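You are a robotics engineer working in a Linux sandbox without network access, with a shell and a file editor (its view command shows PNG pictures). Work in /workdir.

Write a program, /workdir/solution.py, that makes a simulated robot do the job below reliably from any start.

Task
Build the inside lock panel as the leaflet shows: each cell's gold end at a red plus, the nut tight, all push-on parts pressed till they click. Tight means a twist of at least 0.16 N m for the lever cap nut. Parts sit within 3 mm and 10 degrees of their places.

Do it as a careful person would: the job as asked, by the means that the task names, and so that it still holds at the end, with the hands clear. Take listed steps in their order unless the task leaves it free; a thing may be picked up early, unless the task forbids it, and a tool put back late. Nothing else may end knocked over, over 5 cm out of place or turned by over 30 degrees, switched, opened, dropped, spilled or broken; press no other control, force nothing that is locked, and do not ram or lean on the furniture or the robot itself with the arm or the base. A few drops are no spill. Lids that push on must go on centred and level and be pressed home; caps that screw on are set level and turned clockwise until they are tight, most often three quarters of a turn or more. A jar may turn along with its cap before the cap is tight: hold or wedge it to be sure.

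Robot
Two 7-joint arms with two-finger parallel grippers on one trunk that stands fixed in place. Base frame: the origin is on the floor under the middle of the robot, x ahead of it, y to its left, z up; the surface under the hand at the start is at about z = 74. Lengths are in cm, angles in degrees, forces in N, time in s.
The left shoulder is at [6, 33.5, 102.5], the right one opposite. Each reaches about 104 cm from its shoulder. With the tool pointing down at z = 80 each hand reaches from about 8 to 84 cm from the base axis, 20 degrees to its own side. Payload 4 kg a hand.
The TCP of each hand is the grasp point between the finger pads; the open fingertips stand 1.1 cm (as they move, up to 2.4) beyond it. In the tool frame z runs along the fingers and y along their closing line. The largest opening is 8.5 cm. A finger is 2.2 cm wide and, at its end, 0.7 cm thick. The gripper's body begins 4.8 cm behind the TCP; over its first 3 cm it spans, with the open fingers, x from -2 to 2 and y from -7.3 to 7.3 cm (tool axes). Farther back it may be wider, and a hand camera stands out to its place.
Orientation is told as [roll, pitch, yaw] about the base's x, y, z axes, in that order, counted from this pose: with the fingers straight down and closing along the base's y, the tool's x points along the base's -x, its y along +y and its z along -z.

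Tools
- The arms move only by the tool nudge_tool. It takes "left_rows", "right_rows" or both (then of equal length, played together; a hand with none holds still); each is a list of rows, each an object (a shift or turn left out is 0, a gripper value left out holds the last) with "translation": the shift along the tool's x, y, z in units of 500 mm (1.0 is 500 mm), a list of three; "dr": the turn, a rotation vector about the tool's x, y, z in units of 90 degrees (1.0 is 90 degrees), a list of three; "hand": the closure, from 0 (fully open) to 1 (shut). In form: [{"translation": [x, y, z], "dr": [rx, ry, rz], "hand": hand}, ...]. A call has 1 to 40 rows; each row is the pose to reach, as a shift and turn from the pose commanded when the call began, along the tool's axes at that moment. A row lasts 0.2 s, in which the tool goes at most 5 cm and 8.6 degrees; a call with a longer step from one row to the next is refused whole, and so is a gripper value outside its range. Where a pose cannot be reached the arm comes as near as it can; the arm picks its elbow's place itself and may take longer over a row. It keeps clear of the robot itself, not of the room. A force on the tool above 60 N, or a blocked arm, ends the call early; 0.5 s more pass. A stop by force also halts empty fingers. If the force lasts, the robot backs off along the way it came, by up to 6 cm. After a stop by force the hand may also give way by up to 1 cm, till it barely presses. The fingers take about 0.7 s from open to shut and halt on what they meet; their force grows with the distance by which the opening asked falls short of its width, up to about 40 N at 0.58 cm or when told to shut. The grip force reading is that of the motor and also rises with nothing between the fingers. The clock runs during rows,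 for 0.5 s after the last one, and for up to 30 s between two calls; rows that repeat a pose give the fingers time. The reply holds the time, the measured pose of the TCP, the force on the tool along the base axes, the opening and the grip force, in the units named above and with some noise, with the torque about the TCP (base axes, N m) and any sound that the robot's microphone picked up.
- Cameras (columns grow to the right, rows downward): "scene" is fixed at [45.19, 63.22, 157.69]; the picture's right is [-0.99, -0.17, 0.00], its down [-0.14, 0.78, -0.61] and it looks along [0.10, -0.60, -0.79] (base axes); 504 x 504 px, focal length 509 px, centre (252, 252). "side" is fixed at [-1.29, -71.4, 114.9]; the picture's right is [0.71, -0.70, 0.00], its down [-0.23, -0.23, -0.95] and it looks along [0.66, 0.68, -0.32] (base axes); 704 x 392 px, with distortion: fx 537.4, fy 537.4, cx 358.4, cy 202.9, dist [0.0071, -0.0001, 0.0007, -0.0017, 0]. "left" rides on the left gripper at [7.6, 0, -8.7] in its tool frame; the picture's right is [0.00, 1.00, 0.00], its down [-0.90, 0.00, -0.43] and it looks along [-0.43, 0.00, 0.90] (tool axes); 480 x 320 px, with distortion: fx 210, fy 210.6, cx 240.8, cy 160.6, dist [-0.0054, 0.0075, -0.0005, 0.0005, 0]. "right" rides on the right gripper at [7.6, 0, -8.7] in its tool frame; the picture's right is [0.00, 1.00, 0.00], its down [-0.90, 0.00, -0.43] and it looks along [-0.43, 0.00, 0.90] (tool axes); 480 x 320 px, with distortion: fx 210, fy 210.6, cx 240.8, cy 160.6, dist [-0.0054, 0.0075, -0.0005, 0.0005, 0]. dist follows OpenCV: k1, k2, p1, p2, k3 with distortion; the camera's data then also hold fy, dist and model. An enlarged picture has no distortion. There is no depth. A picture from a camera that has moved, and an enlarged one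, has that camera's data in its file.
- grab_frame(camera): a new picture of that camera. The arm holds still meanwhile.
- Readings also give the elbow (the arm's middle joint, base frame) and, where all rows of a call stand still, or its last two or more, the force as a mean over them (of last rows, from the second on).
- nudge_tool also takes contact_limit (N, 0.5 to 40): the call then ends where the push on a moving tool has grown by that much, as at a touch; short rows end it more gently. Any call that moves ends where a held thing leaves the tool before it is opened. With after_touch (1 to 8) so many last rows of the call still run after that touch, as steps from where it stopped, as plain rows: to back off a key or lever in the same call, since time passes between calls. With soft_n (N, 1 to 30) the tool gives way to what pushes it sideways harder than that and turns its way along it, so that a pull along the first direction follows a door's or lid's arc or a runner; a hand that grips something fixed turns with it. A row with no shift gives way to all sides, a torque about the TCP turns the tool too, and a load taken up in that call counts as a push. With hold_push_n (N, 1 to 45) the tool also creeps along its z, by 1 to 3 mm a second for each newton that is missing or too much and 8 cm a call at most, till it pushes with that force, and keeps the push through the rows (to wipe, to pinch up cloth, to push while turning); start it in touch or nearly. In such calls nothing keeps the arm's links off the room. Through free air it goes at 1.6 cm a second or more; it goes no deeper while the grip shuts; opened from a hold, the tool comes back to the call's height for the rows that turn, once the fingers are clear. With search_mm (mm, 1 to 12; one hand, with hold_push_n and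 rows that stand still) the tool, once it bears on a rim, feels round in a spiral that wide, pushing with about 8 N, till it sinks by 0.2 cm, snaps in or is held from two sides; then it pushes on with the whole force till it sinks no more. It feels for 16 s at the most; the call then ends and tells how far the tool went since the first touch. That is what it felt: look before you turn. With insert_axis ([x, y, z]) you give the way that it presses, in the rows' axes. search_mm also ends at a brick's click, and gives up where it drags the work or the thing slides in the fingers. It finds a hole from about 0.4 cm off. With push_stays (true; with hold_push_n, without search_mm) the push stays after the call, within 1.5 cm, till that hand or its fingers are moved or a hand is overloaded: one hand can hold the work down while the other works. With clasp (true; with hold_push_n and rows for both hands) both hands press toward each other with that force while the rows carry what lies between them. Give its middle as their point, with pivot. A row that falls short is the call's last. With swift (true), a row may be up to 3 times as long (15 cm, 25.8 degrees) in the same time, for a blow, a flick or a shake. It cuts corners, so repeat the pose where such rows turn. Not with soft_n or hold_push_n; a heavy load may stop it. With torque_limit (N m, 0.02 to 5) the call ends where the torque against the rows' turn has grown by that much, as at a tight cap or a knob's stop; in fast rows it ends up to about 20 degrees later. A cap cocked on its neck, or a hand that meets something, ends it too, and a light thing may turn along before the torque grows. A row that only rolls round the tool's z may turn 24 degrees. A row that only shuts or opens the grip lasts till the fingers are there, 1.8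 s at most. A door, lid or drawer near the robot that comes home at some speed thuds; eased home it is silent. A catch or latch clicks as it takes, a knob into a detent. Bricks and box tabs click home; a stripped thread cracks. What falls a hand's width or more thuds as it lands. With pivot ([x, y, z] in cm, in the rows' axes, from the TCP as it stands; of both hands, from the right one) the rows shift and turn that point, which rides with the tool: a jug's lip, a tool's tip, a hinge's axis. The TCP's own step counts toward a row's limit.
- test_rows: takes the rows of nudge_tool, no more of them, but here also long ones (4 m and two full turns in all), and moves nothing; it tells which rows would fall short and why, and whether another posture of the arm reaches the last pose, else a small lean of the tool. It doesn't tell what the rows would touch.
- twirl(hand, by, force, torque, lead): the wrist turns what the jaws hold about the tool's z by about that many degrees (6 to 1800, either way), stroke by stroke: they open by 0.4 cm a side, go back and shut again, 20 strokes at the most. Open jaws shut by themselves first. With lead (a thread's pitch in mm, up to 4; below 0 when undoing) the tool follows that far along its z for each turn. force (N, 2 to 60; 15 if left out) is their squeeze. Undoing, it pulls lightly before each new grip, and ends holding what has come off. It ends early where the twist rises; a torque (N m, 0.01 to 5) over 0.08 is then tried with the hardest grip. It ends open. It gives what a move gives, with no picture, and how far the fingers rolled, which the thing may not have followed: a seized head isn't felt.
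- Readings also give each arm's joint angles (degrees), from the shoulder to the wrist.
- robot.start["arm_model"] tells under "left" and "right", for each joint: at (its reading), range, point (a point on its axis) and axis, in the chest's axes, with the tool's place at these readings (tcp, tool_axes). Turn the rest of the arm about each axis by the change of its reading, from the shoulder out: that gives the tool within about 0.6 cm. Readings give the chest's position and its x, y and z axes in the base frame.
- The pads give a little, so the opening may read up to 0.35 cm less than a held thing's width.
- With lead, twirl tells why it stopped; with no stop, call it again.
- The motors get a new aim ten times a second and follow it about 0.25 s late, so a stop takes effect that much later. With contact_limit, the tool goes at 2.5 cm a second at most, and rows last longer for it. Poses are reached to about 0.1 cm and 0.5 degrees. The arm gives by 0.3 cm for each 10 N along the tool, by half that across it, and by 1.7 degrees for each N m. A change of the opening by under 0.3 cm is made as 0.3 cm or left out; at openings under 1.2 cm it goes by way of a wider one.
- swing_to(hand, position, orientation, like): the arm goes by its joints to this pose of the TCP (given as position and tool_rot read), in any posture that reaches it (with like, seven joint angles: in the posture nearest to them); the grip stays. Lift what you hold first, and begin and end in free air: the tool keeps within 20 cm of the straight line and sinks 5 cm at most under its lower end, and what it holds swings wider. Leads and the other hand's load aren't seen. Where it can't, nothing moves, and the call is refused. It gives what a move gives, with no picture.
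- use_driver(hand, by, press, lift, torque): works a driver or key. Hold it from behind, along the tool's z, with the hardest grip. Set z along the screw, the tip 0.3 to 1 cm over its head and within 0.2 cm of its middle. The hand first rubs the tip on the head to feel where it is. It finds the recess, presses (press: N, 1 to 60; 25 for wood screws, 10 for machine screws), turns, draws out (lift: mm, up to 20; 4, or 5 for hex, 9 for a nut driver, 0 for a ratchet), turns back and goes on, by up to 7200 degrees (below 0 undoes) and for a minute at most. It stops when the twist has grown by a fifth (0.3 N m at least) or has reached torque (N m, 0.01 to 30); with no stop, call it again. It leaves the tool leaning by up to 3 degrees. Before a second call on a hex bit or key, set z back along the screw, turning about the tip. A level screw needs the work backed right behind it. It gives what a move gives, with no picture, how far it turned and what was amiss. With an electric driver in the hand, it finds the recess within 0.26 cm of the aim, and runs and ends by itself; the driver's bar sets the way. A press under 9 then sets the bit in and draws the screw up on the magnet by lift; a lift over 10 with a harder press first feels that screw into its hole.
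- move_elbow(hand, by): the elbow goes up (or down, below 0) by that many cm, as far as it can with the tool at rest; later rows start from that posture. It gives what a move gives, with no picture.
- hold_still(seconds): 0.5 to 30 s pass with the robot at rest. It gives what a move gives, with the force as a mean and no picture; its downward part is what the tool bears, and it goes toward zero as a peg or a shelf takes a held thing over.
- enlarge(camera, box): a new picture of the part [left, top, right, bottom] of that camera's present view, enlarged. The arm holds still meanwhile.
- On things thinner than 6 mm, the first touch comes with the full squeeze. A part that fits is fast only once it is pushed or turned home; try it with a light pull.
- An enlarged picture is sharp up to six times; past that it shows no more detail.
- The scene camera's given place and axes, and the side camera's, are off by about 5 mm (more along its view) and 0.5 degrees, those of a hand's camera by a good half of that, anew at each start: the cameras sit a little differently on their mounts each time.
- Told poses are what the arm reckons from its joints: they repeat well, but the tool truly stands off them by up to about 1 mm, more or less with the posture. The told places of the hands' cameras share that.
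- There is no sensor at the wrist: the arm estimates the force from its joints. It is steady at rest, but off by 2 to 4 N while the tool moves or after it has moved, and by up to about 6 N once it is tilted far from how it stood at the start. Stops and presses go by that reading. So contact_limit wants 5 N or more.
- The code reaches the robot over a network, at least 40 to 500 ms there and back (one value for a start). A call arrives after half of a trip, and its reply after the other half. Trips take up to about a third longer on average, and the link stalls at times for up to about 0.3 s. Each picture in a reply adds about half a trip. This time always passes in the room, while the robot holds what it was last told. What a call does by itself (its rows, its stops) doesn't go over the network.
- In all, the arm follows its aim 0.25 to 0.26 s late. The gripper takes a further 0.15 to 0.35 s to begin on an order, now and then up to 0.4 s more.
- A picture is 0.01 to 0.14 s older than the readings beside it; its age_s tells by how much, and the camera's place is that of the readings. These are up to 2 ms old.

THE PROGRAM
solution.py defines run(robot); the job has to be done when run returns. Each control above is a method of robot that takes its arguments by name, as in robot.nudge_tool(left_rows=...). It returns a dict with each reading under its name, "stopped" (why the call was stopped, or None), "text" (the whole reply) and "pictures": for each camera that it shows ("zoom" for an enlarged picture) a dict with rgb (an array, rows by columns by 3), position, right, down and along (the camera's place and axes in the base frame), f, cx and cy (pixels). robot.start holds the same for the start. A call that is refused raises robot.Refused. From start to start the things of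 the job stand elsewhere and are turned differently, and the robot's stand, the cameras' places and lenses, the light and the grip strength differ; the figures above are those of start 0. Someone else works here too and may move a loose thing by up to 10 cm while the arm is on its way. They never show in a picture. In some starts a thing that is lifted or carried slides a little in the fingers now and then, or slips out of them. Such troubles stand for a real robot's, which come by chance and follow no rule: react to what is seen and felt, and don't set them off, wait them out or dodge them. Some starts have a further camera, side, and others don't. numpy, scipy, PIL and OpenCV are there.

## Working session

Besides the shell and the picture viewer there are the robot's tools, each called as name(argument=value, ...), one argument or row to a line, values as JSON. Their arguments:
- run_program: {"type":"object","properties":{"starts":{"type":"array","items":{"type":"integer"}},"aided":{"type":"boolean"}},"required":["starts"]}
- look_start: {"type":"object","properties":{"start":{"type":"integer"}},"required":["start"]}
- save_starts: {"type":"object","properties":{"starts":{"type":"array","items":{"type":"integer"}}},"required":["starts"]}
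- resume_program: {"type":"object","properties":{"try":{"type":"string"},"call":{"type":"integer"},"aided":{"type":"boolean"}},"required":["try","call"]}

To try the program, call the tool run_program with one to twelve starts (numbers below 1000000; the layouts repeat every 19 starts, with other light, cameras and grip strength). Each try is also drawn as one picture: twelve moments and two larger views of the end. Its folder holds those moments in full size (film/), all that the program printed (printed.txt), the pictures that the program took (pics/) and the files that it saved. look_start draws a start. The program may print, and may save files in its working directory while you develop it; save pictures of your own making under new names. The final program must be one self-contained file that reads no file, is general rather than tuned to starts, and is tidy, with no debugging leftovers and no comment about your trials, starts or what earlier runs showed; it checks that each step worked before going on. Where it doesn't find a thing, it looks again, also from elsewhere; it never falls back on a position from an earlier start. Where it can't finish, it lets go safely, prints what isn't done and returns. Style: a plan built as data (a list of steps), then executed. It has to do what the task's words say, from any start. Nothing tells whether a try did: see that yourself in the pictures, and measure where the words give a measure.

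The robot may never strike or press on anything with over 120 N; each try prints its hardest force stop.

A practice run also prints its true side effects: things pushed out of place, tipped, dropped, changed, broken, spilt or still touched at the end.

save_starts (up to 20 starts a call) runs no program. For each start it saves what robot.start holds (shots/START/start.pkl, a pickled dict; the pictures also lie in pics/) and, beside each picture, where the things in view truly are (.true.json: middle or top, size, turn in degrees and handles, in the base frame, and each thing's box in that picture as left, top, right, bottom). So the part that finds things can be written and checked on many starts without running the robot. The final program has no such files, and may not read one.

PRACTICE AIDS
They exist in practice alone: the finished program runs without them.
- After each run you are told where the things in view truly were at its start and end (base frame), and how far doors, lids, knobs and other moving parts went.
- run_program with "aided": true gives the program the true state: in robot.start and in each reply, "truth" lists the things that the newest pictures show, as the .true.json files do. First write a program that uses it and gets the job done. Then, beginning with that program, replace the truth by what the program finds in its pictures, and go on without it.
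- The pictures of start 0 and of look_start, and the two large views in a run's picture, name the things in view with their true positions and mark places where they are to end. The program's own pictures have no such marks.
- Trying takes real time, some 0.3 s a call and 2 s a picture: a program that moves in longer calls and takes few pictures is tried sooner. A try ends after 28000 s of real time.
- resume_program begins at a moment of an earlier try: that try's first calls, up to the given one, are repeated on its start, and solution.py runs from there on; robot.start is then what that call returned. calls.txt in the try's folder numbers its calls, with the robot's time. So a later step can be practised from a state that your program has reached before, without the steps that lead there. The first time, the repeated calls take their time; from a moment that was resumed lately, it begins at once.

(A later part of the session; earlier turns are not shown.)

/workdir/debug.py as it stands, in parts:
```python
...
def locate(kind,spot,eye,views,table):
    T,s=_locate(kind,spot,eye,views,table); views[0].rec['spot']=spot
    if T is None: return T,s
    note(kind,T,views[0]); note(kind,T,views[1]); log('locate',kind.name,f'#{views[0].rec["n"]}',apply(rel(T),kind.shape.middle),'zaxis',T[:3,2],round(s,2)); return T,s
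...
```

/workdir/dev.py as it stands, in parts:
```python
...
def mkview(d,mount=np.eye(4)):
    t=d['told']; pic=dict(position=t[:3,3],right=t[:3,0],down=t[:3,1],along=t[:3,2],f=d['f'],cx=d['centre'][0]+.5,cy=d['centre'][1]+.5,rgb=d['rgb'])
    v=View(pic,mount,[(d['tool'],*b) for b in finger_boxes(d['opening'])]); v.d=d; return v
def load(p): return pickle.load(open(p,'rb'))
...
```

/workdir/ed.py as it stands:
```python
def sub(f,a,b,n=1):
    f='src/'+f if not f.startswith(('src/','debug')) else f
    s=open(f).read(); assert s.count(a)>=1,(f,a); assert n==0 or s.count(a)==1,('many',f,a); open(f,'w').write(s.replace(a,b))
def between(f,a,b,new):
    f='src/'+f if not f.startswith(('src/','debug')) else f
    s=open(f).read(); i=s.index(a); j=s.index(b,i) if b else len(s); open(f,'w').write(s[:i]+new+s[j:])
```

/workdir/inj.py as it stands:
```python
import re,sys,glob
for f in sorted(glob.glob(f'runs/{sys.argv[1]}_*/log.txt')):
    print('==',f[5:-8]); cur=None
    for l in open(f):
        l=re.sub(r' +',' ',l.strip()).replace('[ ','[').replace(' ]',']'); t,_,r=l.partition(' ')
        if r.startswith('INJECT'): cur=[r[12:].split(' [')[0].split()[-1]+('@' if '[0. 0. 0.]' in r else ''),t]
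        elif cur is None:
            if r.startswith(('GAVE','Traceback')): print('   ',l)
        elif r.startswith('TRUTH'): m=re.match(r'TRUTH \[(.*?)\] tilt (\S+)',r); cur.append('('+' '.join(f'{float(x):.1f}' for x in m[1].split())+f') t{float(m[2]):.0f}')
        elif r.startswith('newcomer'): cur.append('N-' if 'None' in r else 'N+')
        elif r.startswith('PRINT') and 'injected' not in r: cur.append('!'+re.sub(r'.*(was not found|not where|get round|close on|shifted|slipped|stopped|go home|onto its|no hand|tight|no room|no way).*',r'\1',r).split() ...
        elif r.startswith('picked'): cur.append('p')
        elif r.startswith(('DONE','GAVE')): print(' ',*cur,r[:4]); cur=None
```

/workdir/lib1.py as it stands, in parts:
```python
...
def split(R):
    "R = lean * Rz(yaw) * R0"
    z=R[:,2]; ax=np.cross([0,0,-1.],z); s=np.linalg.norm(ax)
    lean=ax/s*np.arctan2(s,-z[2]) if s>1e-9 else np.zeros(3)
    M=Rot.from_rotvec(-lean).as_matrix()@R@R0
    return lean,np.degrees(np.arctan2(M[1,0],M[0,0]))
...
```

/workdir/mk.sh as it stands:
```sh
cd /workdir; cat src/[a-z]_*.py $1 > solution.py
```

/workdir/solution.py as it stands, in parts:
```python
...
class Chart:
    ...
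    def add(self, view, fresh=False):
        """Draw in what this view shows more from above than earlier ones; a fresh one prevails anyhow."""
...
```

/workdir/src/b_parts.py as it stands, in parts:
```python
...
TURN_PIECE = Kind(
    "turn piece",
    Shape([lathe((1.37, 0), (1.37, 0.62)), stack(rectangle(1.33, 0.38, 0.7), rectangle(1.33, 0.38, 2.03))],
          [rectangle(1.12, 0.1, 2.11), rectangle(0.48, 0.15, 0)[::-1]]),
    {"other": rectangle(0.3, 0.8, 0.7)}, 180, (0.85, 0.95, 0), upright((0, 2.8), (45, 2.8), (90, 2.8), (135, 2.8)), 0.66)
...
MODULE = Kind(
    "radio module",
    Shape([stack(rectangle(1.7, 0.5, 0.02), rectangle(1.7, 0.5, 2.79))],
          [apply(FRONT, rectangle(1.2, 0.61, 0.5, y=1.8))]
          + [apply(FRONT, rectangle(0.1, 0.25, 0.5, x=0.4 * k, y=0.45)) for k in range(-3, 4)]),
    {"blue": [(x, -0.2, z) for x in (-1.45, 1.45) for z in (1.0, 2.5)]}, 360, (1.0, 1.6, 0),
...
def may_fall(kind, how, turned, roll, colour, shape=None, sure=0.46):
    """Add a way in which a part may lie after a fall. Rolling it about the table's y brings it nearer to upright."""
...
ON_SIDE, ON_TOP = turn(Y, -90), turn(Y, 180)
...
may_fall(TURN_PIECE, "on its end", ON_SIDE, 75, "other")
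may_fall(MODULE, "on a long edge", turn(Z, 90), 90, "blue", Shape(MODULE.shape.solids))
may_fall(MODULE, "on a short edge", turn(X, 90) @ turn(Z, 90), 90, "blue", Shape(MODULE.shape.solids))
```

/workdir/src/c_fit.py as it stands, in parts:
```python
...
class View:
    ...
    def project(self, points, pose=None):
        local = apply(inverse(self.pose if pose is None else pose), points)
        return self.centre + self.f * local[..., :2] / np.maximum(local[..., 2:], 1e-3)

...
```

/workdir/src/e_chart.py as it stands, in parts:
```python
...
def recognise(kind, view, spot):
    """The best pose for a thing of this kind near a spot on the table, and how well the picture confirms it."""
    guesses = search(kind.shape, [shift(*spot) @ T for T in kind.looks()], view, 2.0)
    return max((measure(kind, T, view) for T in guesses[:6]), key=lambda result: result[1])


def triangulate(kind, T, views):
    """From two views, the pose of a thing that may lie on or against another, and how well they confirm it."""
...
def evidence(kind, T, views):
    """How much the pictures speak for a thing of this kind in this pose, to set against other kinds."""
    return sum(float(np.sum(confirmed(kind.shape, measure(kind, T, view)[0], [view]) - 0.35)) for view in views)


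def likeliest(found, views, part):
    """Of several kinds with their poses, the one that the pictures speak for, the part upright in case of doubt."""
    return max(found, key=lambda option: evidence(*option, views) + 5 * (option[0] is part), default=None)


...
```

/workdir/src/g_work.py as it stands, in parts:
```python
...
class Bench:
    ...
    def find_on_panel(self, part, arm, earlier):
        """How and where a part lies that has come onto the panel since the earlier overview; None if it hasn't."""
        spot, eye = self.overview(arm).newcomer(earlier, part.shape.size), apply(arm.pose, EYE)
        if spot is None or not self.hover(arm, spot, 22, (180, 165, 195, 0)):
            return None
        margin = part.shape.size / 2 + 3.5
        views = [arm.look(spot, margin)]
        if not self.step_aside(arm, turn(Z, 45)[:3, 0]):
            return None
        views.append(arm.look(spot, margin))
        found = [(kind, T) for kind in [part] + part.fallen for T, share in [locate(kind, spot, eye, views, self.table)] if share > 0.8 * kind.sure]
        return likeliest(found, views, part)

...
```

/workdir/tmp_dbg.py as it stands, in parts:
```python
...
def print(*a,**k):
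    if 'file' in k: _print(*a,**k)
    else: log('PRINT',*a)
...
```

```bash
tail -n +14 /tmp/bash_jobs.1000/2bc7394b6c76/stdout | grep -v -E "ring|lens" | sed -E 's/ [0-9]+s$//; s/ +/ /g'
```

```text
398: if kind is CELL and self.on_seat(step, kind, T):
40 585 piece t1 [0.54, 0.55, 0.37]
40 979 nut t2 [0.71, 0.36, 0.28]
50 1090 nut t1 [0.69, 0.43, 0.4]
55 670 button t2 [0.74, 0.39, 0.51]
55 768 piece t1 [0.53, 0.52, 0.43]
55 934 nut t7 [0.47, 0.49, 0.4]
22 140 module t3 [0.56, 0.58, 0.49]
22 334 cell t2 [0.86]
22 650 cell t5 [0.63]
22 831 cover t0 [0.71]
25 116 module t1 [0.95, 0.95, 0.47]
25 479 cell t22 [0.62]
25 686 cover t9 [0.95]
40 115 module t77 [0.86, 0.49, 0.62]
40 300 cell t2 [0.7]
40 665 cover t1 [0.83]
45 135 module t74 [0.89, 0.57, 0.53]
45 259 cell t1 [0.87]
45 815 cover t39 | [0.42]
50 138 module t2 [0.59, 0.54, 0.59]
50 244 cell t3 [0.63]
50 567 cover t9 [0.94]
55 263 module t6 [0.61, 0.67, 0.55]
55 700 cell t3 [0.7]
55 984 cover t1 [0.48]
22 135 module t92 [0.9, 0.44, 0.54]
22 550 cell t3 [0.6]
22 728 cover t4 [0.73]
25 115 module t119 [0.94, 0.56, 0.62]
25 262 cell t4 [0.59]
25 510 cell t4 [0.68]
25 682 cover t1 [0.7]
40 136 module t90 [0.89, 0.48, 0.63]
40 329 cell t13 [0.83]
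40 571 cell t13 [0.64]
40 652 cover t0 [0.96]
45 136 module t1 [0.48, 0.63, 0.67]
45 232 cell t6 [0.72]
45 446 cell t2 [0.87]
45 534 cover t29 [0.51]
50 158 module t93 [0.91, 0.57, 0.6]
50 328 cell t25 [0.49]
50 614 cell t24 [0.61]
55 115 module t79 [0.64, 0.47, 0.45]
55 495 cell t2 [0.72]
55 655 cover t2 [0.48]
```

```bash
cd /workdir && ./py - <<'EOF'
from ed import *
sub('g_work.py','''        found = [(kind, T) for kind in [part] + part.fallen for T, share in [locate(kind, spot, eye, views, self.table)] if share > 0.8 * kind.sure]
        return likeliest(found, views, part)''','''        found = [(kind, *locate(kind, spot, eye, views, self.table)) for kind in [part] + part.fallen]
        return likeliest([(kind, T) for kind, T, share in found if share > 0.4], views, part)''')
EOF
(cat debug.py exp2.py; echo "SUBSET=(1,2,3,4,8,9,10,11)") > tmp_dbg.py; sh mk.sh tmp_dbg.py; ./py -c "import solution"
```

```text
(no output)
```

run_program(
  starts=[21,24,27,33],
  aided=true,
)

```text
start 21: the program ran to its end; ended at 1117 s after 615 calls; force stops 0; side effects: none; picture: runs/036_start21/film.png
truly, at the start (base frame, cm): large trim ring middle [50.5, 31.2, 74.4], turned -106.0 degrees; medium trim ring middle [64.8, 17.6, 74.4], turned -98.0 degrees; small trim ring middle [58.4, 26.8, 74.4], turned 14.0 degrees; paddle lever middle [45.5, 19.1, 75.2], turned 0.0 degrees; battery cell middle [41.5, -23.0, 74.7], turned -154.0 degrees; battery cell middle [41.1, -30.8, 74.7], turned 164.0 degrees; battery cell middle [45.6, -48.8, 75.3], turned 90.0 degrees; battery cell middle [40.5, -55.4, 74.7], turned 53.0 degrees; lever cap nut middle [72.4, 6.1, 74.7], turned -136.0 degrees; turn piece middle [48.6, -24.1, 75.0], turned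 19.0 degrees; privacy button middle [70.7, -12.2, 74.8], turned -51.0 degrees; lamp lens middle [46.5, -5.8, 74.6], turned 43.0 degrees; radio module middle [45.6, 6.4, 74.5], turned -128.0 degrees; cell bay cover middle [54.0, -59.0, 74.6], turned -160.0 degrees; cell rest middle [47.5, -42.0, 74.5], turned -90.0 degrees; inside panel shell middle [59.0, -10.0, 78.1], turned -90.0 degrees
truly, at the end (base frame, cm): large trim ring middle [50.5, 31.2, 74.4], turned -106.0 degrees; medium trim ring middle [64.8, 17.6, 74.4], turned -98.0 degrees; small trim ring middle [59.1, 1.6, 77.9], turned 22.0 degrees; paddle lever middle [45.5, 19.1, 75.2], turned 0.0 degrees; battery cell middle [59.2, -22.9, 76.6], turned -90.0 degrees; battery cell middle [59.2, -21.1, 76.6], turned 90.0 degrees; battery cell middle [59.1, -24.7, 76.6], turned 90.0 degrees; battery cell middle [59.2, -19.3, 76.6], turned -90.0 degrees; lever cap nut middle [72.4, 6.1, 74.7], turned -136.0 degrees; turn piece middle [59.1, -3.2, 79.4], turned 89.0 degrees; privacy button middle [59.1, 1.6, 79.1], turned -152.0 degrees; lamp lens middle [59.1, 5.1, 78.2], turned 72.0 degrees; radio module middle [45.6, 6.4, 74.5], turned -128.0 degrees; cell bay cover middle [54.0, -59.0, 74.6], turned -160.0 degrees; cell rest middle [47.5, -41.9, 74.5], turned -90.0 degrees

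start 24: the program ran to its end; ended at 1710 s after 884 calls; force stops 0; side effects: none; picture: runs/036_start24/film.png
truly, at the start (base frame, cm): large trim ring middle [71.7, 42.8, 74.4], turned 172.0 degrees; medium trim ring middle [52.1, 30.4, 74.4], turned 12.0 degrees; small trim ring middle [62.5, 25.7, 74.4], turned 141.0 degrees; paddle lever middle [46.2, 42.6, 75.2], turned -95.0 degrees; battery cell middle [46.3, -23.0, 75.3], turned 61.0 degrees; battery cell middle [41.9, -28.9, 75.0], turned -100.0 degrees; battery cell middle [41.7, -37.1, 74.7], turned -11.0 degrees; battery cell middle [56.4, -47.8, 74.7], turned 12.0 degrees; lever cap nut middle [47.8, 21.9, 74.7], turned -155.0 degrees; turn piece middle [44.6, 34.6, 75.0], turned 106.0 degrees; privacy button middle [54.0, -23.3, 74.8], turned 15.0 degrees; lamp lens middle [69.9, -7.8, 74.6], turned -106.0 degrees; radio module middle [49.9, -9.8, 74.5], turned -1.0 degrees; cell bay cover middle [64.9, -35.9, 74.6], turned -26.0 degrees; inside panel shell middle [59.0, 0.0, 78.1], turned -90.0 degrees; cell rest middle [47.5, -32.0, 74.5], turned -90.0 degrees
truly, at the end (base frame, cm): large trim ring middle [71.7, 42.8, 74.4], turned 172.0 degrees; medium trim ring middle [52.1, 30.4, 74.4], turned 12.0 degrees; small trim ring middle [59.1, 11.6, 77.9], turned 156.0 degrees; paddle lever middle [46.2, 42.6, 75.2], turned -95.0 degrees; battery cell middle [59.2, -9.2, 76.6], turned -90.0 degrees; battery cell middle [59.2, -12.8, 76.6], turned -90.0 degrees; battery cell middle [59.2, -11.0, 76.6], turned 90.0 degrees; battery cell middle [59.2, -14.6, 76.6], turned 90.0 degrees; lever cap nut middle [47.8, 21.9, 74.7], turned -155.0 degrees; turn piece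 middle [59.1, 6.8, 79.4], turned 91.0 degrees; privacy button middle [59.1, 11.6, 79.1], turned 52.0 degrees; lamp lens middle [59.1, 15.1, 78.2], turned 152.0 degrees; radio module middle [49.9, -9.8, 74.5], turned -1.0 degrees; cell bay cover middle [64.9, -35.9, 74.6], turned -26.0 degrees; cell rest middle [47.5, -32.0, 74.5], turned -90.0 degrees

start 27: the program ran to its end; ended at 1647 s after 919 calls; force stops 0; side effects: none; picture: runs/036_start27/film.png
truly, at the start (base frame, cm): large trim ring middle [49.0, 45.9, 74.4], turned 173.0 degrees; medium trim ring middle [39.0, 33.7, 74.4], turned 172.0 degrees; small trim ring middle [33.3, 9.9, 74.4], turned 62.0 degrees; paddle lever middle [65.7, 39.1, 75.2], turned 175.0 degrees; battery cell middle [57.2, -18.1, 74.7], turned 158.0 degrees; battery cell middle [41.2, -22.1, 75.0], turned -52.0 degrees; battery cell middle [48.1, -21.3, 74.7], turned 23.0 degrees; battery cell middle [39.3, -40.5, 74.7], turned -62.0 degrees; lever cap nut middle [58.2, 25.4, 74.7], turned 106.0 degrees; turn piece middle [36.1, 4.1, 75.0], turned -104.0 degrees; privacy button middle [41.9, 20.6, 74.8], turned 35.0 degrees; lamp lens middle [34.0, 31.2, 74.6], turned 118.0 degrees; radio module middle [35.6, 16.4, 74.5], turned -9.0 degrees; cell bay cover middle [57.7, -30.1, 74.6], turned -80.0 degrees; inside panel shell middle [49.0, 5.0, 78.1], turned -90.0 degrees; trim ring carton middle [87.0, 55.0, 79.0], turned -93.0 degrees
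truly, at the end (base frame, cm): large trim ring middle [49.0, 45.9, 74.4], turned 173.0 degrees; medium trim ring middle [39.0, 33.7, 74.4], turned 172.0 degrees; small trim ring middle [49.1, 16.5, 77.9], turned -99.0 degrees; paddle lever middle [65.7, 39.1, 75.2], turned 175.0 degrees; battery cell middle [49.2, -7.9, 76.6], turned -90.0 degrees; battery cell middle [49.1, -6.1, 76.6], turned 90.0 degrees; battery cell middle [49.2, -4.2, 76.6], turned -90.0 degrees; battery cell middle [49.2, -9.7, 76.6], turned 90.0 degrees; lever cap nut middle [58.2, 25.4, 74.7], turned 106.0 degrees; turn piece middle [10.2, 13.1, 6.2], turned -74.0 degrees; privacy button middle [49.1, 16.5, 79.1], turned 78.0 degrees; lamp lens middle [49.1, 20.0, 78.2], turned 107.0 degrees; radio module middle [35.6, 16.4, 74.5], turned -9.0 degrees; cell bay cover middle [57.7, -30.1, 74.6], turned -80.0 degrees; cell rest middle [35.8, -24.1, 74.5], turned -89.0 degrees

start 33: the program ran to its end; ended at 1634 s after 799 calls; force stops 0; side effects: none; picture: runs/036_start33/film.png
truly, at the start (base frame, cm): large trim ring middle [41.1, -6.3, 74.4], turned 119.0 degrees; medium trim ring middle [47.6, 31.5, 74.4], turned -116.0 degrees; small trim ring middle [54.1, 15.3, 74.4], turned 75.0 degrees; paddle lever middle [63.2, 9.2, 75.2], turned -166.0 degrees; battery cell middle [41.5, -19.6, 74.7], turned 30.0 degrees; battery cell middle [37.7, -33.0, 75.3], turned -81.0 degrees; battery cell middle [39.9, -42.1, 75.3], turned -90.0 degrees; battery cell middle [50.9, -55.2, 74.7], turned -129.0 degrees; lever cap nut middle [53.7, 21.2, 74.7], turned 81.0 degrees; turn piece middle [41.1, 6.2, 75.0], turned -112.0 degrees; privacy button middle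 [66.8, -12.8, 74.8], turned -97.0 degrees; lamp lens middle [64.4, -4.8, 74.6], turned 86.0 degrees; radio module middle [66.5, -21.2, 74.5], turned 78.0 degrees; cell bay cover middle [52.4, -43.5, 74.6], turned 167.0 degrees; inside panel shell middle [54.0, -10.0, 78.1], turned -90.0 degrees; cell rest middle [39.9, -39.8, 74.5], turned -90.0 degrees
truly, at the end (base frame, cm): large trim ring middle [41.1, -6.3, 74.4], turned 119.0 degrees; medium trim ring middle [47.6, 31.5, 74.4], turned -116.0 degrees; small trim ring middle [54.1, 1.6, 77.9], turned -1.0 degrees; paddle lever middle [63.2, 9.2, 75.2], turned -166.0 degrees; battery cell middle [54.2, -19.3, 76.6], turned -90.0 degrees; battery cell middle [54.2, -21.0, 76.6], turned 90.0 degrees; battery cell middle [54.1, -24.7, 76.6], turned 89.0 degrees; battery cell middle [54.2, -22.9, 76.6], turned -90.0 degrees; lever cap nut middle [53.7, 21.2, 74.7], turned 81.0 degrees; turn piece middle [45.1, -2.9, 75.0], turned -93.0 degrees; privacy button middle [54.1, 1.6, 79.1], turned 100.0 degrees; lamp lens middle [54.1, 5.1, 78.2], turned 24.0 degrees; radio module middle [66.5, -21.2, 74.5], turned 78.0 degrees; cell bay cover middle [52.4, -43.5, 74.6], turned 167.0 degrees; cell rest middle [39.9, -39.8, 74.5], turned -90.0 degrees
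```

```bash
cd /workdir; ./py inj.py 036
```

```text
== 036_start21
  cell@ 164.1 (-0.1 -14.7 3.0) t3 N+ DONE
  cell@ 272.5 (0.1 -12.9 2.8) t2 N+ DONE
  ring 540.8 (-2.4 10.5 3.9) t0 N+ p DONE
  lens@ 660.0 (-0.0 15.0 4.3) t0 N+ p DONE
  button@ 819.2 (-0.0 11.4 5.2) t0 N+ p DONE
  piece@ 995.9 (0.1 6.7 5.5) t0 N+ p DONE
== 036_start24
  cell@ 488.4 (0.2 -12.9 3.2) t6 N+ DONE
  ring 758.5 (-2.3 14.9 3.9) t0 N+ p DONE
  lens 935.1 (-1.4 24.4 0.7) t180 N- p p p p p DONE
  button 1280.1 (-1.7 9.7 4.3) t0 N+ !round N+ !round N+ p DONE
  piece 1491.3 (-10.8 8.4 0.9) t122 N- p p p DONE
== 036_start27
  cell 208.9 (-7.9 -27.2 1.1) t9 N- p DONE
  cell 418.1 (1.2 -12.6 3.6) t19 N+ p p DONE
  ring@ 781.8 (-0.0 11.4 4.0) t0 N+ p DONE
  lens 934.9 (-1.9 16.2 4.2) t0 N+ p DONE
  button 1086.5 (-2.5 8.0 4.4) t0 N+ p DONE
  piece@ 1308.5 (-38.9 8.0 -67.7) t34 N- !hand N- !found N- GAVE
== 036_start33
  cell@ 233.8 (-0.0 -14.7 2.8) t2 N+ DONE
  cell 377.7 (1.5 -16.7 4.2) t0 N+ p DONE
  ring 710.9 (-2.2 14.8 3.9) t0 N+ p DONE
  lens 843.5 (-6.6 7.3 0.7) t90 N+ p p p DONE
  button@ 1116.9 (-0.4 11.7 5.5) t21 N+ p DONE
  piece@ 1287.2 (-8.8 7.0 1.0) t180 N- !found N- !round N- GAVE
```

```bash
cd /workdir && ./py - <<'EOF'
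from ed import *
sub('b_parts.py','''may_fall(MODULE, "on a long''','''may_fall(TURN_PIECE, "upside down", ON_TOP, 75, "other")
may_fall(MODULE, "on a long''')
EOF
cat > tp.py <<'EOF'
from dev import *
part=TURN_PIECE; n=0
for run in sorted(glob.glob('runs/03[1-6]_*')):
    V=load(f'{run}/data.pkl')['views']; seen=0
    for a,b in zip(V,V[1:]+[None]):
        if a['tag']!='examine' or not a.get('kind','').startswith('turn piece') or not a['truth']: continue
        w=mkview(a,a['mount']); t=[t for t in a['truth'] if t['name']=='turn piece']
        if not t or np.linalg.norm(w.project(np.array(t[0]['centre']))-(240,160))>110: continue
        t=t[0]; two=b and b['tag']=='examine' and b['n']==a['n']+2
        if (not two and t['tilt']<170) or seen>=2: continue
        seen+=1; views=[w]+([mkview(b,b['mount'])] if two else []); spot=np.array([*t['centre'][:2],74.0])
        found=[(k,T,s) for k in [part]+part.fallen for T,s in [recognise(k,w,spot)]]; sh=[round(float(s),2) for *_,s in found]
        found=[(k,T) for k,T,s in found if s>=k.sure]
        if two: found=[(k,P) for k,T in found for P,s in [triangulate(k,T,views)] if s>0.8*k.sure]
        best=likeliest(found,views,part)
        print(run[5:8],run[-2:],'t',t['tilt'],best and best[0].name[10:],sh,[round(evidence(*o,views)) for o in found],flush=True)
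EOF
timeout 560 ./py tp.py
```

```text
031 23 t 0  [0.9, 0.39, 0.39, 0.48] [102, 23]
031 29 t 0  [0.9, 0.45, 0.47, 0.53] [109, 20]
031 30 t 0  [0.75, 0.42, 0.42, 0.55] [66, 32]
031 31 t 0  [0.87, 0.42, 0.41, 0.49] [100, 21]
031 33 t 0  [0.83, 0.43, 0.37, 0.43] [106]
031 34 t 0  [0.85, 0.46, 0.44, 0.48] [104]
031 35 t 0  [0.95, 0.41, 0.49, 0.6] [106]
031 36 t 0  [0.8, 0.42, 0.37, 0.49] [108, 25]
031 37 t 0  [0.91, 0.4, 0.47, 0.48] [111]
033 40 t 0  [0.9, 0.43, 0.38, 0.61] [101, 35]
033 45 t 0  [0.94, 0.4, 0.47, 0.54] [104]
033 45 t 122  on its side [0.46, 0.79, 0.49, 0.48] [67, 9]
033 50 t 0  [0.84, 0.4, 0.47, 0.49] [75, 24]
033 50 t 122  on its side [0.48, 0.86, 0.43, 0.34] [69]
033 55 t 0  [0.9, 0.49, 0.46, 0.61] [76, 28, 25, 42]
036 21 t 0  [0.91, 0.45, 0.42, 0.46] [98]
036 24 t 0  [0.97, 0.41, 0.38, 0.56] [114]
036 24 t 122  on its side [0.36, 0.71, 0.5, 0.44] [68]
036 27 t 0  [0.83, 0.43, 0.45, 0.52] [73, 23]
036 27 t 0  [0.87, 0.41, 0.47, 0.55] [75, 18, 30]
036 33 t 0  [0.83, 0.37, 0.45, 0.44] [100]
036 33 t 180  upside down [0.3, 0.25, 0.33, 0.74] [40]
```

```bash
cd /workdir && cp -r src src_bak_036 && cat > mk.sh <<'EOF'
cd /workdir
./py - $1 <<'PY'
import glob,sys
parts=[open(f).read().strip('\n') for f in sorted(glob.glob('src/[a-z]_*.py'))+sys.argv[1:]]
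open('solution.py','w').write('\n\n\n'.join(parts)+'\n')
PY
EOF
sh mk.sh; wc solution.py; awk 'length>130{print FILENAME": "FNR": "length}' solution.py; ./py - <<'EOF'
import ast,re,collections
src=open('solution.py').read(); t=ast.parse(src)
defs=set()
for n in ast.walk(t):
    if isinstance(n,(ast.FunctionDef,ast.ClassDef)): defs.add(n.name)
    if isinstance(n,ast.Attribute) and isinstance(n.ctx,ast.Store): defs.add(n.attr)
for n in t.body:
    if isinstance(n,ast.Assign):
        for x in ast.walk(n.targets[0]):
            if isinstance(x,ast.Name): defs.add(x.id)
loads=collections.Counter()
for n in ast.walk(t):
    if isinstance(n,ast.Name) and isinstance(n.ctx,ast.Load): loads[n.id]+=1
    if isinstance(n,ast.Attribute) and isinstance(n.ctx,ast.Load): loads[n.attr]+=1
print('unused',[d for d in defs if not loads[d]])
for f in ast.walk(t):
    if isinstance(f,ast.FunctionDef):
        st={x.id for x in ast.walk(f) if isinstance(x,ast.Name) and isinstance(x.ctx,ast.Store)}|{a.arg for a in f.args.args}
        ld={x.id for x in ast.walk(f) if isinstance(x,ast.Name) and isinstance(x.ctx,ast.Load)}
        u=st-ld-{'_','self'}
        if u: print(f.name,u)
print([len(l) for l in src.split('\n') if len(l)>120].__len__(),'lines over 120')
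EOF
```

```text
 1578  9406 75756 solution.py
unused ['run', '__post_init__']
23 lines over 120
```

```bash
cd /workdir && ls && ls src && wc -l solution.py && awk 'length>120' solution.py | wc -l
```

```text
ba0.py
ba1.py
c7.py
c8.py
cal.pkl
cal1.py
cal2.py
calv.pkl
cand0.py
ch0.py
chv.py
col0.py
collect.py
debug.py
dev.py
dims.py
ed.py
exp.py
exp2.py
fal0.py
fr0.py
harness.py
hv.py
inj.py
ins0.py
lay0.py
lg.sh
lib0.py
lib1.py
lo.py
mk.sh
mont.py
n1.py
n2.py
n3.py
n4.py
nc.py
nc2.py
nc3.py
nc4.py
nc5.py
nc6.py
nut0.py
pan.json
pan0.py
pan1.py
parts0.py
pics
pr.sh
pv.py
py
rec0.py
rt0.py
rt1.py
runs
seat0.py
seat1.py
shapes0.py
shots
show_truth.py
sm.py
solution.py
src
src_bak_025
src_bak_031
src_bak_032
src_bak_036
st.py
start0
sv0.py
sw0.py
t_fit.py
tmp_dbg.py
tp.py
tri.py
tri2.py
tv.py
view
vw.py
a_geometry.py
b_parts.py
c_fit.py
d_arm.py
e_chart.py
f_route.py
g_work.py
h_plan.py
1578 solution.py
23
```

```bash
cd /workdir && sed -n 1,420p solution.py
```

```text
"""Build the inside lock panel: radio module, cells, cover, trim rings, controls, lever and nut.

Lengths are in cm, angles in degrees, forces in N. A pose is a 4 x 4 matrix.
"""
import itertools
import math
from dataclasses import dataclass, field
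from functools import cached_property

import cv2
import numpy as np
from scipy.spatial.transform import Rotation

X, Y, Z = np.eye(3)


class Trouble(Exception):
    """A step did not work."""


# ---------------------------------------------------------------- geometry

def turn(axis, degrees):
    T = np.eye(4)
    T[:3, :3] = Rotation.from_rotvec(np.asarray(axis, float) * degrees, degrees=True).as_matrix()
    return T


def shift(x=0.0, y=0.0, z=0.0):
    T = np.eye(4)
    T[:3, 3] = x, y, z
    return T


def twist(v):
    """The pose of a shift v[:3] and a rotation vector v[3:]."""
    return shift(*v[:3]) @ turn(v[3:], 1.0)


def inverse(T):
    out = np.eye(4)
    out[:3, :3] = T[:3, :3].T
    out[:3, 3] = -T[:3, :3].T @ T[:3, 3]
    return out


def about(point, T):
    """The motion T, with its turn made about the point."""
    return shift(*point) @ T @ shift(*-point)


def apply(T, points):
    return np.asarray(points, float) @ T[:3, :3].T + T[:3, 3]


def rotvec(T):
    return Rotation.from_matrix(T[:3, :3]).as_rotvec(degrees=True)


def angle(a, b):
    return np.degrees(np.arctan2(np.linalg.norm(np.cross(a, b)), np.dot(a, b)))


def heading(v):
    return np.degrees(np.arctan2(v[1], v[0]))


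def wrap(degrees):
    return (degrees + 180.0) % 360.0 - 180.0


def distance(A, B):
    return float(np.linalg.norm(A[:3, 3] - B[:3, 3]))


def turn_between(A, B):
    return float(np.linalg.norm(rotvec(inverse(A) @ B)))


def circle(r, z, x=0.0, y=0.0, n=36):
    a = np.arange(n) * 2 * np.pi / n
    return np.stack([x + r * np.cos(a), y + r * np.sin(a), np.full(n, z)], 1)


def band(r, low, high):
    """The outline of the part of a drum's wall that faces x."""
    arc = np.roll(circle(r, low), 7, 0)[:15]
    return np.vstack([arc, arc[::-1] + (high - low) * Z])


def rectangle(half_x, half_y, z, x=0.0, y=0.0):
    return np.array([(x + i * half_x, y + j * half_y, z) for i, j in ((1, -1), (1, 1), (-1, 1), (-1, -1))])


def cross_mark(long, short, z, x, y):
    arm = np.array([(long, -short, 0.0), (long, short, 0.0), (short, short, 0.0)])
    return np.vstack([apply(shift(x, y, z) @ turn(Z, a), arm) for a in (0, 90, 180, 270)])


def lathe(*profile, x=0.0, y=0.0):
    """The corners of a round solid with the given (radius, height) profile."""
    return np.vstack([circle(r, z, x, y) for r, z in profile])


def stack(*loops):
    return np.vstack(loops)


def lattice(low, high, step):
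    """Points that fill a box."""
    return np.array(list(itertools.product(*(np.linspace(a, b, math.ceil((b - a) / step) + 1) for a, b in zip(low, high)))))


@dataclass
class Shape:
    """What a camera sees of a thing: outlines of convex solids, and flat anticlockwise marks. The hull has no clear edges."""
    solids: list = field(default_factory=list)
    marks: list = field(default_factory=list)
    hull: list = field(default_factory=list)

    @property
    def corners(self):
        return np.vstack(self.solids + self.marks + self.hull)

    @property
    def box(self):
        return self.corners.min(0), self.corners.max(0)

    @property
    def middle(self):
        return np.mean(self.box, axis=0)

    @property
    def size(self):
        return np.ptp(self.corners, axis=0).max()

    def laid(self, T):
        """The pose T, shifted so that the shape touches the ground with its middle over the origin."""
        return shift(*-apply(T, self.middle)[:2], -apply(T, self.corners)[:, 2].min()) @ T


# ---------------------------------------------------------------- the panel and its parts
# The panel's frame lies on the table under the middle of the shell, with y toward the lamp.
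# A part's frame lies under its middle as it is fitted; a cell's lies on its axis, with x toward the gold end.

TABLE_HEIGHT, LOOSE_HEIGHT = 74.0, 2.8
SOCKET, BAY, SPINDLE, BLADE, PIN, LAMP = -5.8, -9.6, 1.2, 6.8, 11.6, 15.1
SLOTS = [-14.64 + 1.81 * i for i in range(4)]
SIGN_X, SIGN_Z = 1.3, 1.87
FRONT = turn(X, 90)
LYING = turn(X, -90)

# Boxes (low, high) that enclose the finished panel on its board.
PANEL_BLOCKS = [((-5.6, -19.1, 0), (5.6, 19.1, 0.9)), ((-4.7, -18.0, 0), (4.7, 18.0, 2.2)),
                ((-3.6, -16.9, 0), (3.6, 16.9, 4.9)), ((-1.7, -0.5, 0), (1.7, 13.0, 8.2))]
# The top faces of the bare panel.
PANEL_RELIEF = [rectangle(5.5, 19.0, 0.8), rectangle(3.4, 16.7, 1.9), rectangle(3.4, 10.1, 3.5, y=6.6),
                rectangle(3.4, 0.5, 3.5, y=-16.2), rectangle(0.4, 16.7, 3.5, x=-3.0), rectangle(0.4, 16.7, 3.5, x=3.0),
                circle(1.65, 4.3, y=SPINDLE), circle(0.6, 7.6, y=SPINDLE), circle(1.25, 4.3, y=BLADE), circle(0.95, 4.3, y=PIN)]
BAY_LEDGE = rectangle(2.886, 6.465, 3.17, y=BAY)


def panel_shape(polarity):
    """The panel's clear marks, with each slot's plus on the given side of x."""
    marks = [circle(0.24, 3.57, x, y) for x in (-2.6, 2.6) for y in (-2.0, 15.8)]
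    marks += [rectangle(0.43, 0.125, 4.8, y=BLADE), circle(0.22, 4.8, y=PIN), circle(0.3, 3.83, y=LAMP)]
    for side, y in zip(polarity, SLOTS):
        marks += [cross_mark(0.55, 0.15, SIGN_Z, side * SIGN_X, y), rectangle(0.125, 0.45, SIGN_Z, -side * SIGN_X, y)]
    return Shape(marks=marks)


@dataclass(eq=False)
class Kind:
    """A kind of thing.

    probes: points on it, by the colour that they have.
    period: the turn about z after which it looks the same, 0 if it is round.
    grip: how it is held for fitting: its width there, the fingertips' height, and the fingers' turn from closing along y.
    rests: the poses in which it lies on the table, each with the places that the fingers can take it by:
        their turn, its width there, and optionally a shift to the side of their closing line.
    sure: the share of its edges that a picture must confirm.
    tipped: for a part that has fallen over, the pose that a hand rolls it to before it lets go.
    fallen: the kinds that it is when it has fallen over.
    """
    name: str
    shape: Shape
    probes: dict
    period: int
    grip: tuple = ()
    rests: list = field(default_factory=lambda: [(np.eye(4), [])])
    sure: float = 0.58
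    tipped: np.ndarray = None
    fallen: list = field(default_factory=list)

    def ways_to_lie(self, step, rests=None):
        """Its rests, or the first few, with its middle over the origin and turned in steps of so many degrees."""
        centred = [shift(*-apply(rest, self.shape.middle)[:2]) @ rest for rest, _ in self.rests[:rests]]
        return [turn(Z, yaw) @ rest for rest in centred for yaw in np.arange(0, self.period or 1, step)]

    def looks(self, rests=1):
        """The poses to recognise it by."""
        return self.ways_to_lie(min(15, 60 / self.shape.size), rests)

    def twins(self, T):
        """The poses that can't be told from T."""
        return [T @ turn(Z, yaw) for yaw in range(0, 360, self.period or 20)]


def upright(*sides):
    return [(np.eye(4), list(sides))]


def ring(name, outer, inner):
    shape = Shape(marks=[circle(outer - 0.05, 0.8), circle(inner, 0.8)])
    return Kind(name, shape, {}, 0, (2 * outer, 0.2, 90), upright((0, 2 * outer)), 0.72)


BOARD = Kind("board", Shape(marks=[rectangle(5.5, 19.0, 0.6)]),
             {"brown": [(x, y, 0.8) for x in (-4.9, 4.9) for y in (-17, -14, -4, 0, 4, 14, 17)],
              "other": rectangle(4.5, 18.3, 0.8), "table": stack(rectangle(4.5, 21.5, 0), rectangle(0, 23, 0))}, 180)
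LARGE_RING = ring("large trim ring", 2.35, 1.71)
MEDIUM_RING = ring("medium trim ring", 1.85, 1.31)
SMALL_RING = ring("small trim ring", 1.5, 1.01)
NUT = Kind("lever cap nut", Shape(marks=[circle(1.24, 1.4)]), {}, 0, (2.6, 0.3, 90), upright((0, 2.6)), 0.48)
LENS = Kind("lamp lens", Shape([lathe((0.69, 0), (0.69, 1.1), (0.55, 1.3))], [circle(0.55, 1.3), circle(0.34, 0)[::-1]]),
            {"orange": circle(0.3, 1.0, n=4)}, 0, (1.4, 0.3, 90), upright((0, 1.4)))
BUTTON = Kind("privacy button", Shape([lathe((1.11, 0), (1.11, 1.49), (0.95, 1.6))], [circle(0.51, 1.61), circle(0.3, 0)[::-1]]),
              {"red": circle(0.2, 1.6, n=4)}, 0, (2.3, 0.4, 90), upright((0, 2.3)), 0.5)
TURN_PIECE = Kind(
    "turn piece",
    Shape([lathe((1.37, 0), (1.37, 0.62)), stack(rectangle(1.33, 0.38, 0.7), rectangle(1.33, 0.38, 2.03))],
          [rectangle(1.12, 0.1, 2.11), rectangle(0.48, 0.15, 0)[::-1]]),
    {"other": rectangle(0.3, 0.8, 0.7)}, 180, (0.85, 0.95, 0), upright((0, 2.8), (45, 2.8), (90, 2.8), (135, 2.8)), 0.66)
LEVER = Kind(
    "paddle lever",
    Shape([lathe((1.58, 0), (1.58, 2.32)),
           stack(rectangle(4.62, 1.17, 1.53, x=-5.62), rectangle(4.62, 1.17, 2.29, x=-5.62)),
           stack(rectangle(0.5, 1.17, 0.08, x=-9.73), rectangle(0.5, 1.17, 1.6, x=-9.73))],
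          [rectangle(0.43, 0.43, 2.4)]),
    {"other": [(x, 0, 2.3) for x in (1, -1.5, -3.5, -5.5, -7.5, -9.5)]}, 360, (3.2, 0.5, 0),
    upright((0, 3.2), (0, 2.35, -4.5)))
COVER = Kind(
    "cell bay cover",
    Shape([stack(rectangle(2.89, 6.39, 0), rectangle(2.89, 6.39, 1.19))],
          [rectangle(1.31, 0.09, 1.3, y=side * y) for side in (1, -1) for y in (4.71, 5.11, 5.51)]),
    {"dark": stack(rectangle(2.2, 5.6, 1.3), rectangle(2.2, 2.0, 1.3))}, 180, (5.8, 0.45, 90),
    upright((90, 5.8), (90, 5.8, 4.0)))
MODULE = Kind(
    "radio module",
    Shape([stack(rectangle(1.7, 0.5, 0.02), rectangle(1.7, 0.5, 2.79))],
          [apply(FRONT, rectangle(1.2, 0.61, 0.5, y=1.8))]
          + [apply(FRONT, rectangle(0.1, 0.25, 0.5, x=0.4 * k, y=0.45)) for k in range(-3, 4)]),
    {"blue": [(x, -0.2, z) for x in (-1.45, 1.45) for z in (1.0, 2.5)]}, 360, (1.0, 1.6, 0),
    [(shift(z=0.5) @ LYING @ shift(z=-1.4), [(90, 3.4), (0, 2.8)]), (np.eye(4), [(0, 1.0), (90, 3.4)])])
CELL = Kind(
    "cell", Shape([apply(turn(Y, 90), lathe((0.65, -2.45), (0.7, -2.4), (0.7, 2.4), (0.65, 2.45)))]),
    {"green": lattice((-2, -0.4, 0.6), (-1.2, 0.4, 0.6), 0.4), "gold": lattice((1.2, -0.4, 0.6), (2, 0.4, 0.6), 0.4)}, 360,
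    (1.42, -0.3, 0), [(shift(z=0.71), [(0, 1.42), (90, 5.0)])])


def may_fall(kind, how, turned, roll, colour, shape=None, sure=0.46):
    """Add a way in which a part may lie after a fall. Rolling it about the table's y brings it nearer to upright."""
    shape = shape or kind.shape
    rest = shape.laid(turned)
    length, width, height = np.ptp(apply(rest, shape.corners), axis=0)
    probes = {colour: apply(inverse(rest), circle(0.45, 0.88 * height, n=8))} if colour else {}
    period = kind.period if turned[2, 2] < -0.99 else 360
    sides = [(0, width), (90, length)] if np.abs(turned[2]).max() > 0.99 else [(0, width)]
    tipped = shape.laid(turn(Y, roll) @ turned)
    kind.fallen.append(Kind(f"{kind.name} {how}", shape, probes, period, (), [(rest, sides)], sure, tipped))


ON_SIDE, ON_TOP = turn(Y, -90), turn(Y, 180)
NUT_HULL = [lathe((0.92, 0), (1.31, 0.3), (1.31, 1.4))]
NUT_SIDE = Shape(marks=[band(1.32, 0.3, 1.4), band(0.92, 0, 0.01)], hull=NUT_HULL)
NUT_UNDERSIDE = Shape(marks=[circle(r, z)[::-1] for r, z in ((0.33, 0), (0.92, 0), (1.27, 0.33))], hull=NUT_HULL)
may_fall(LENS, "on its side", ON_SIDE, 75, "orange")
may_fall(LENS, "upside down", ON_TOP, 75, "orange")
may_fall(BUTTON, "on its side", ON_SIDE, 75, "other")
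may_fall(BUTTON, "upside down", ON_TOP, 75, "other", sure=0.35)
may_fall(NUT, "on its side", ON_SIDE, 75, None, NUT_SIDE, 0.68)
may_fall(NUT, "upside down", ON_TOP, 90, None, NUT_UNDERSIDE, 0.62)
may_fall(TURN_PIECE, "on its side", turn(Y, -122) @ turn(Z, 90), 90, "other")
may_fall(TURN_PIECE, "on its end", ON_SIDE, 75, "other")
may_fall(TURN_PIECE, "upside down", ON_TOP, 75, "other")
may_fall(MODULE, "on a long edge", turn(Z, 90), 90, "blue", Shape(MODULE.shape.solids))
may_fall(MODULE, "on a short edge", turn(X, 90) @ turn(Z, 90), 90, "blue", Shape(MODULE.shape.solids))


# ---------------------------------------------------------------- fitting shapes to pictures

class View:
    """An undistorted picture with its camera, and the boxes (pose, low, high) that hide things in it."""

    def __init__(self, picture, mount, blockers=(), offset=0.0):
        axes = np.stack([picture["right"], picture["down"], picture["along"]], 1)
        self.told = shift(*np.add(picture["position"], offset))
        self.told[:3, :3] = Rotation.from_matrix(axes).as_matrix()
        self.pose = self.told @ mount
        self.f = picture["f"]
        self.centre = np.array([picture["cx"], picture["cy"]]) - 0.5
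        self.rgb = np.ascontiguousarray(picture["rgb"]).astype(np.float32)
        self.soft = cv2.GaussianBlur(self.rgb, (0, 0), 0.9)
        self.blockers = list(blockers)

    @cached_property
    def table_colour(self):
        """The colour of the light blue table top in this picture."""
        pixels = self.rgb[::4, ::4].reshape(-1, 3) + 1.0
        red, green, blue = np.log(pixels).T
        plain = (green > np.log(50)) & (blue - green < 0.4) & (blue - green > -0.1) & (green - red < 0.55)
        if plain.sum() < 50:
            return np.median(pixels, axis=0)
        blueness = (blue - red)[plain]
        return np.median(pixels[plain][blueness > np.percentile(blueness, 88) - 0.12], axis=0)

    @property
    def eye(self):
        return self.pose[:3, 3]

    def project(self, points, pose=None):
        local = apply(inverse(self.pose if pose is None else pose), points)
        return self.centre + self.f * local[..., :2] / np.maximum(local[..., 2:], 1e-3)

    def scale(self, point):
        """Pixels for each cm at this point."""
        return self.f / max(apply(inverse(self.pose), point)[2], 1e-3)

    def colours(self, uv):
        uv = np.asarray(uv, np.float32)
        return cv2.remap(self.soft, uv[..., 0], uv[..., 1], cv2.INTER_LINEAR, borderMode=cv2.BORDER_REPLICATE)

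    def shows(self, points, border=3):
        uv = self.project(points)
        seen = np.all((uv >= border) & (uv < np.array(self.rgb.shape[1::-1]) - border - 1), axis=-1)
        for T, low, high in self.blockers:
            eye = apply(inverse(T), self.eye)
            ray = apply(inverse(T), points) - eye
            ray[np.abs(ray) < 1e-9] = 1e-9
            a, b = (np.asarray(low) - eye) / ray, (np.asarray(high) - eye) / ray
            enter, leave = np.minimum(a, b).max(-1), np.maximum(a, b).min(-1)
            seen &= (enter > leave) | (enter > 1.0) | (leave < 0.0)
        return seen


def along_loop(loop, step):
    """Evenly spaced points on a closed polygon, and its direction at them."""
    edges = np.roll(loop, -1, 0) - loop
    lengths = np.linalg.norm(edges, axis=1) + 1e-9
    ends = np.cumsum(lengths)
    n = max(8, int(ends[-1] / step))
    s = (np.arange(n) + 0.5) * ends[-1] / n
    i = np.searchsorted(ends, s)
    directions = edges[i] / lengths[i, None]
    return loop[i] + directions * (s - ends[i] + lengths[i])[:, None], directions


def edges_of(shape, T, view):
    """The shape's visible edge points: in its own frame, in the picture, and their normals there."""
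    step = 5.0 / view.scale(T[:3, 3])
    eye = apply(inverse(T), view.eye)
    hulls, samples = [], []
    for solid in shape.solids:
        uv = view.project(apply(T, solid)).astype(np.float32)
        order = cv2.convexHull(uv, returnPoints=False).ravel()
        hulls.append(uv[order])
        samples.append(along_loop(solid[order], step))
    for i, (points, directions) in enumerate(samples):
        uv = view.project(apply(T, points))
        outer = np.ones(len(points), bool)
        for hull in hulls[:i] + hulls[i + 1:]:
            side = np.roll(hull, -1, 0) - hull
            to = uv[:, None] - hull
            outer &= np.any(side[:, 0] * to[..., 1] - side[:, 1] * to[..., 0] < 0, axis=1)
        samples[i] = points[outer], directions[outer]
    for mark in shape.marks:
        if angle(np.cross(mark, np.roll(mark, -1, 0)).sum(0), eye - mark[0]) < 80:
            samples.append(along_loop(mark, step))
    points = np.vstack([np.zeros((0, 3))] + [p for p, _ in samples])
    directions = np.vstack([np.zeros((0, 3))] + [d for _, d in samples])
    seen = view.shows(apply(T, points))
    points, directions = points[seen], directions[seen]
    uv = view.project(apply(T, points))
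    tangent = view.project(apply(T, points + 0.01 * directions)) - uv
    tangent /= np.linalg.norm(tangent, axis=1, keepdims=True) + 1e-12
    return points, uv, tangent[:, ::-1] * (1, -1)


def match_edges(shape, T, view, reach):
    """For each edge point, the picture's best edge within `reach` pixels along the normal."""
    points, uv, normals = edges_of(shape, T, view)
    if not len(points):
        return points, uv, normals, np.zeros(0), np.zeros(0)
    s = np.arange(-reach - 1.5, reach + 1.6, 0.5)
    profile = view.colours(uv[:, None] + s[:, None] * normals[:, None])
    slope = np.linalg.norm(profile[:, 4:] - profile[:, :-4], axis=2) / 2
    s = s[2:-2]
    peak = (slope[:, 1:-1] >= slope[:, :-2]) & (slope[:, 1:-1] > slope[:, 2:])
    worth = peak * np.sqrt(slope[:, 1:-1]) * np.exp(-0.5 * (s[1:-1] / (0.8 * reach)) ** 2)
    i, rows = worth.argmax(1) + 1, np.arange(len(points))
    before, top, after = slope[rows, i - 1], slope[rows, i], slope[rows, i + 1]
    offset = s[i] + 0.25 * np.clip((before - after) / np.minimum(before - 2 * top + after, -1e-6), -1, 1)
    weight = peak[rows, i - 1] * np.clip((top - 2.5) / 8.0, 0.0, 1.0)
    return points, uv + offset[:, None] * normals, normals, weight, offset


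def confirmed(shape, T, views):
    """For each visible edge point of the shape, whether its picture has an edge there."""
    good = []
    for view in views:
        *_, weight, offset = match_edges(shape, T, view, 3.0)
        good.append((weight > 0.2) & (np.abs(offset) < max(1.2, 0.03 * view.scale(T[:3, 3]))))
    return np.concatenate(good)


def agreement(shape, T, views):
    good = confirmed(shape, T, views)
    return float(good.sum() / max(len(good), 25))
```

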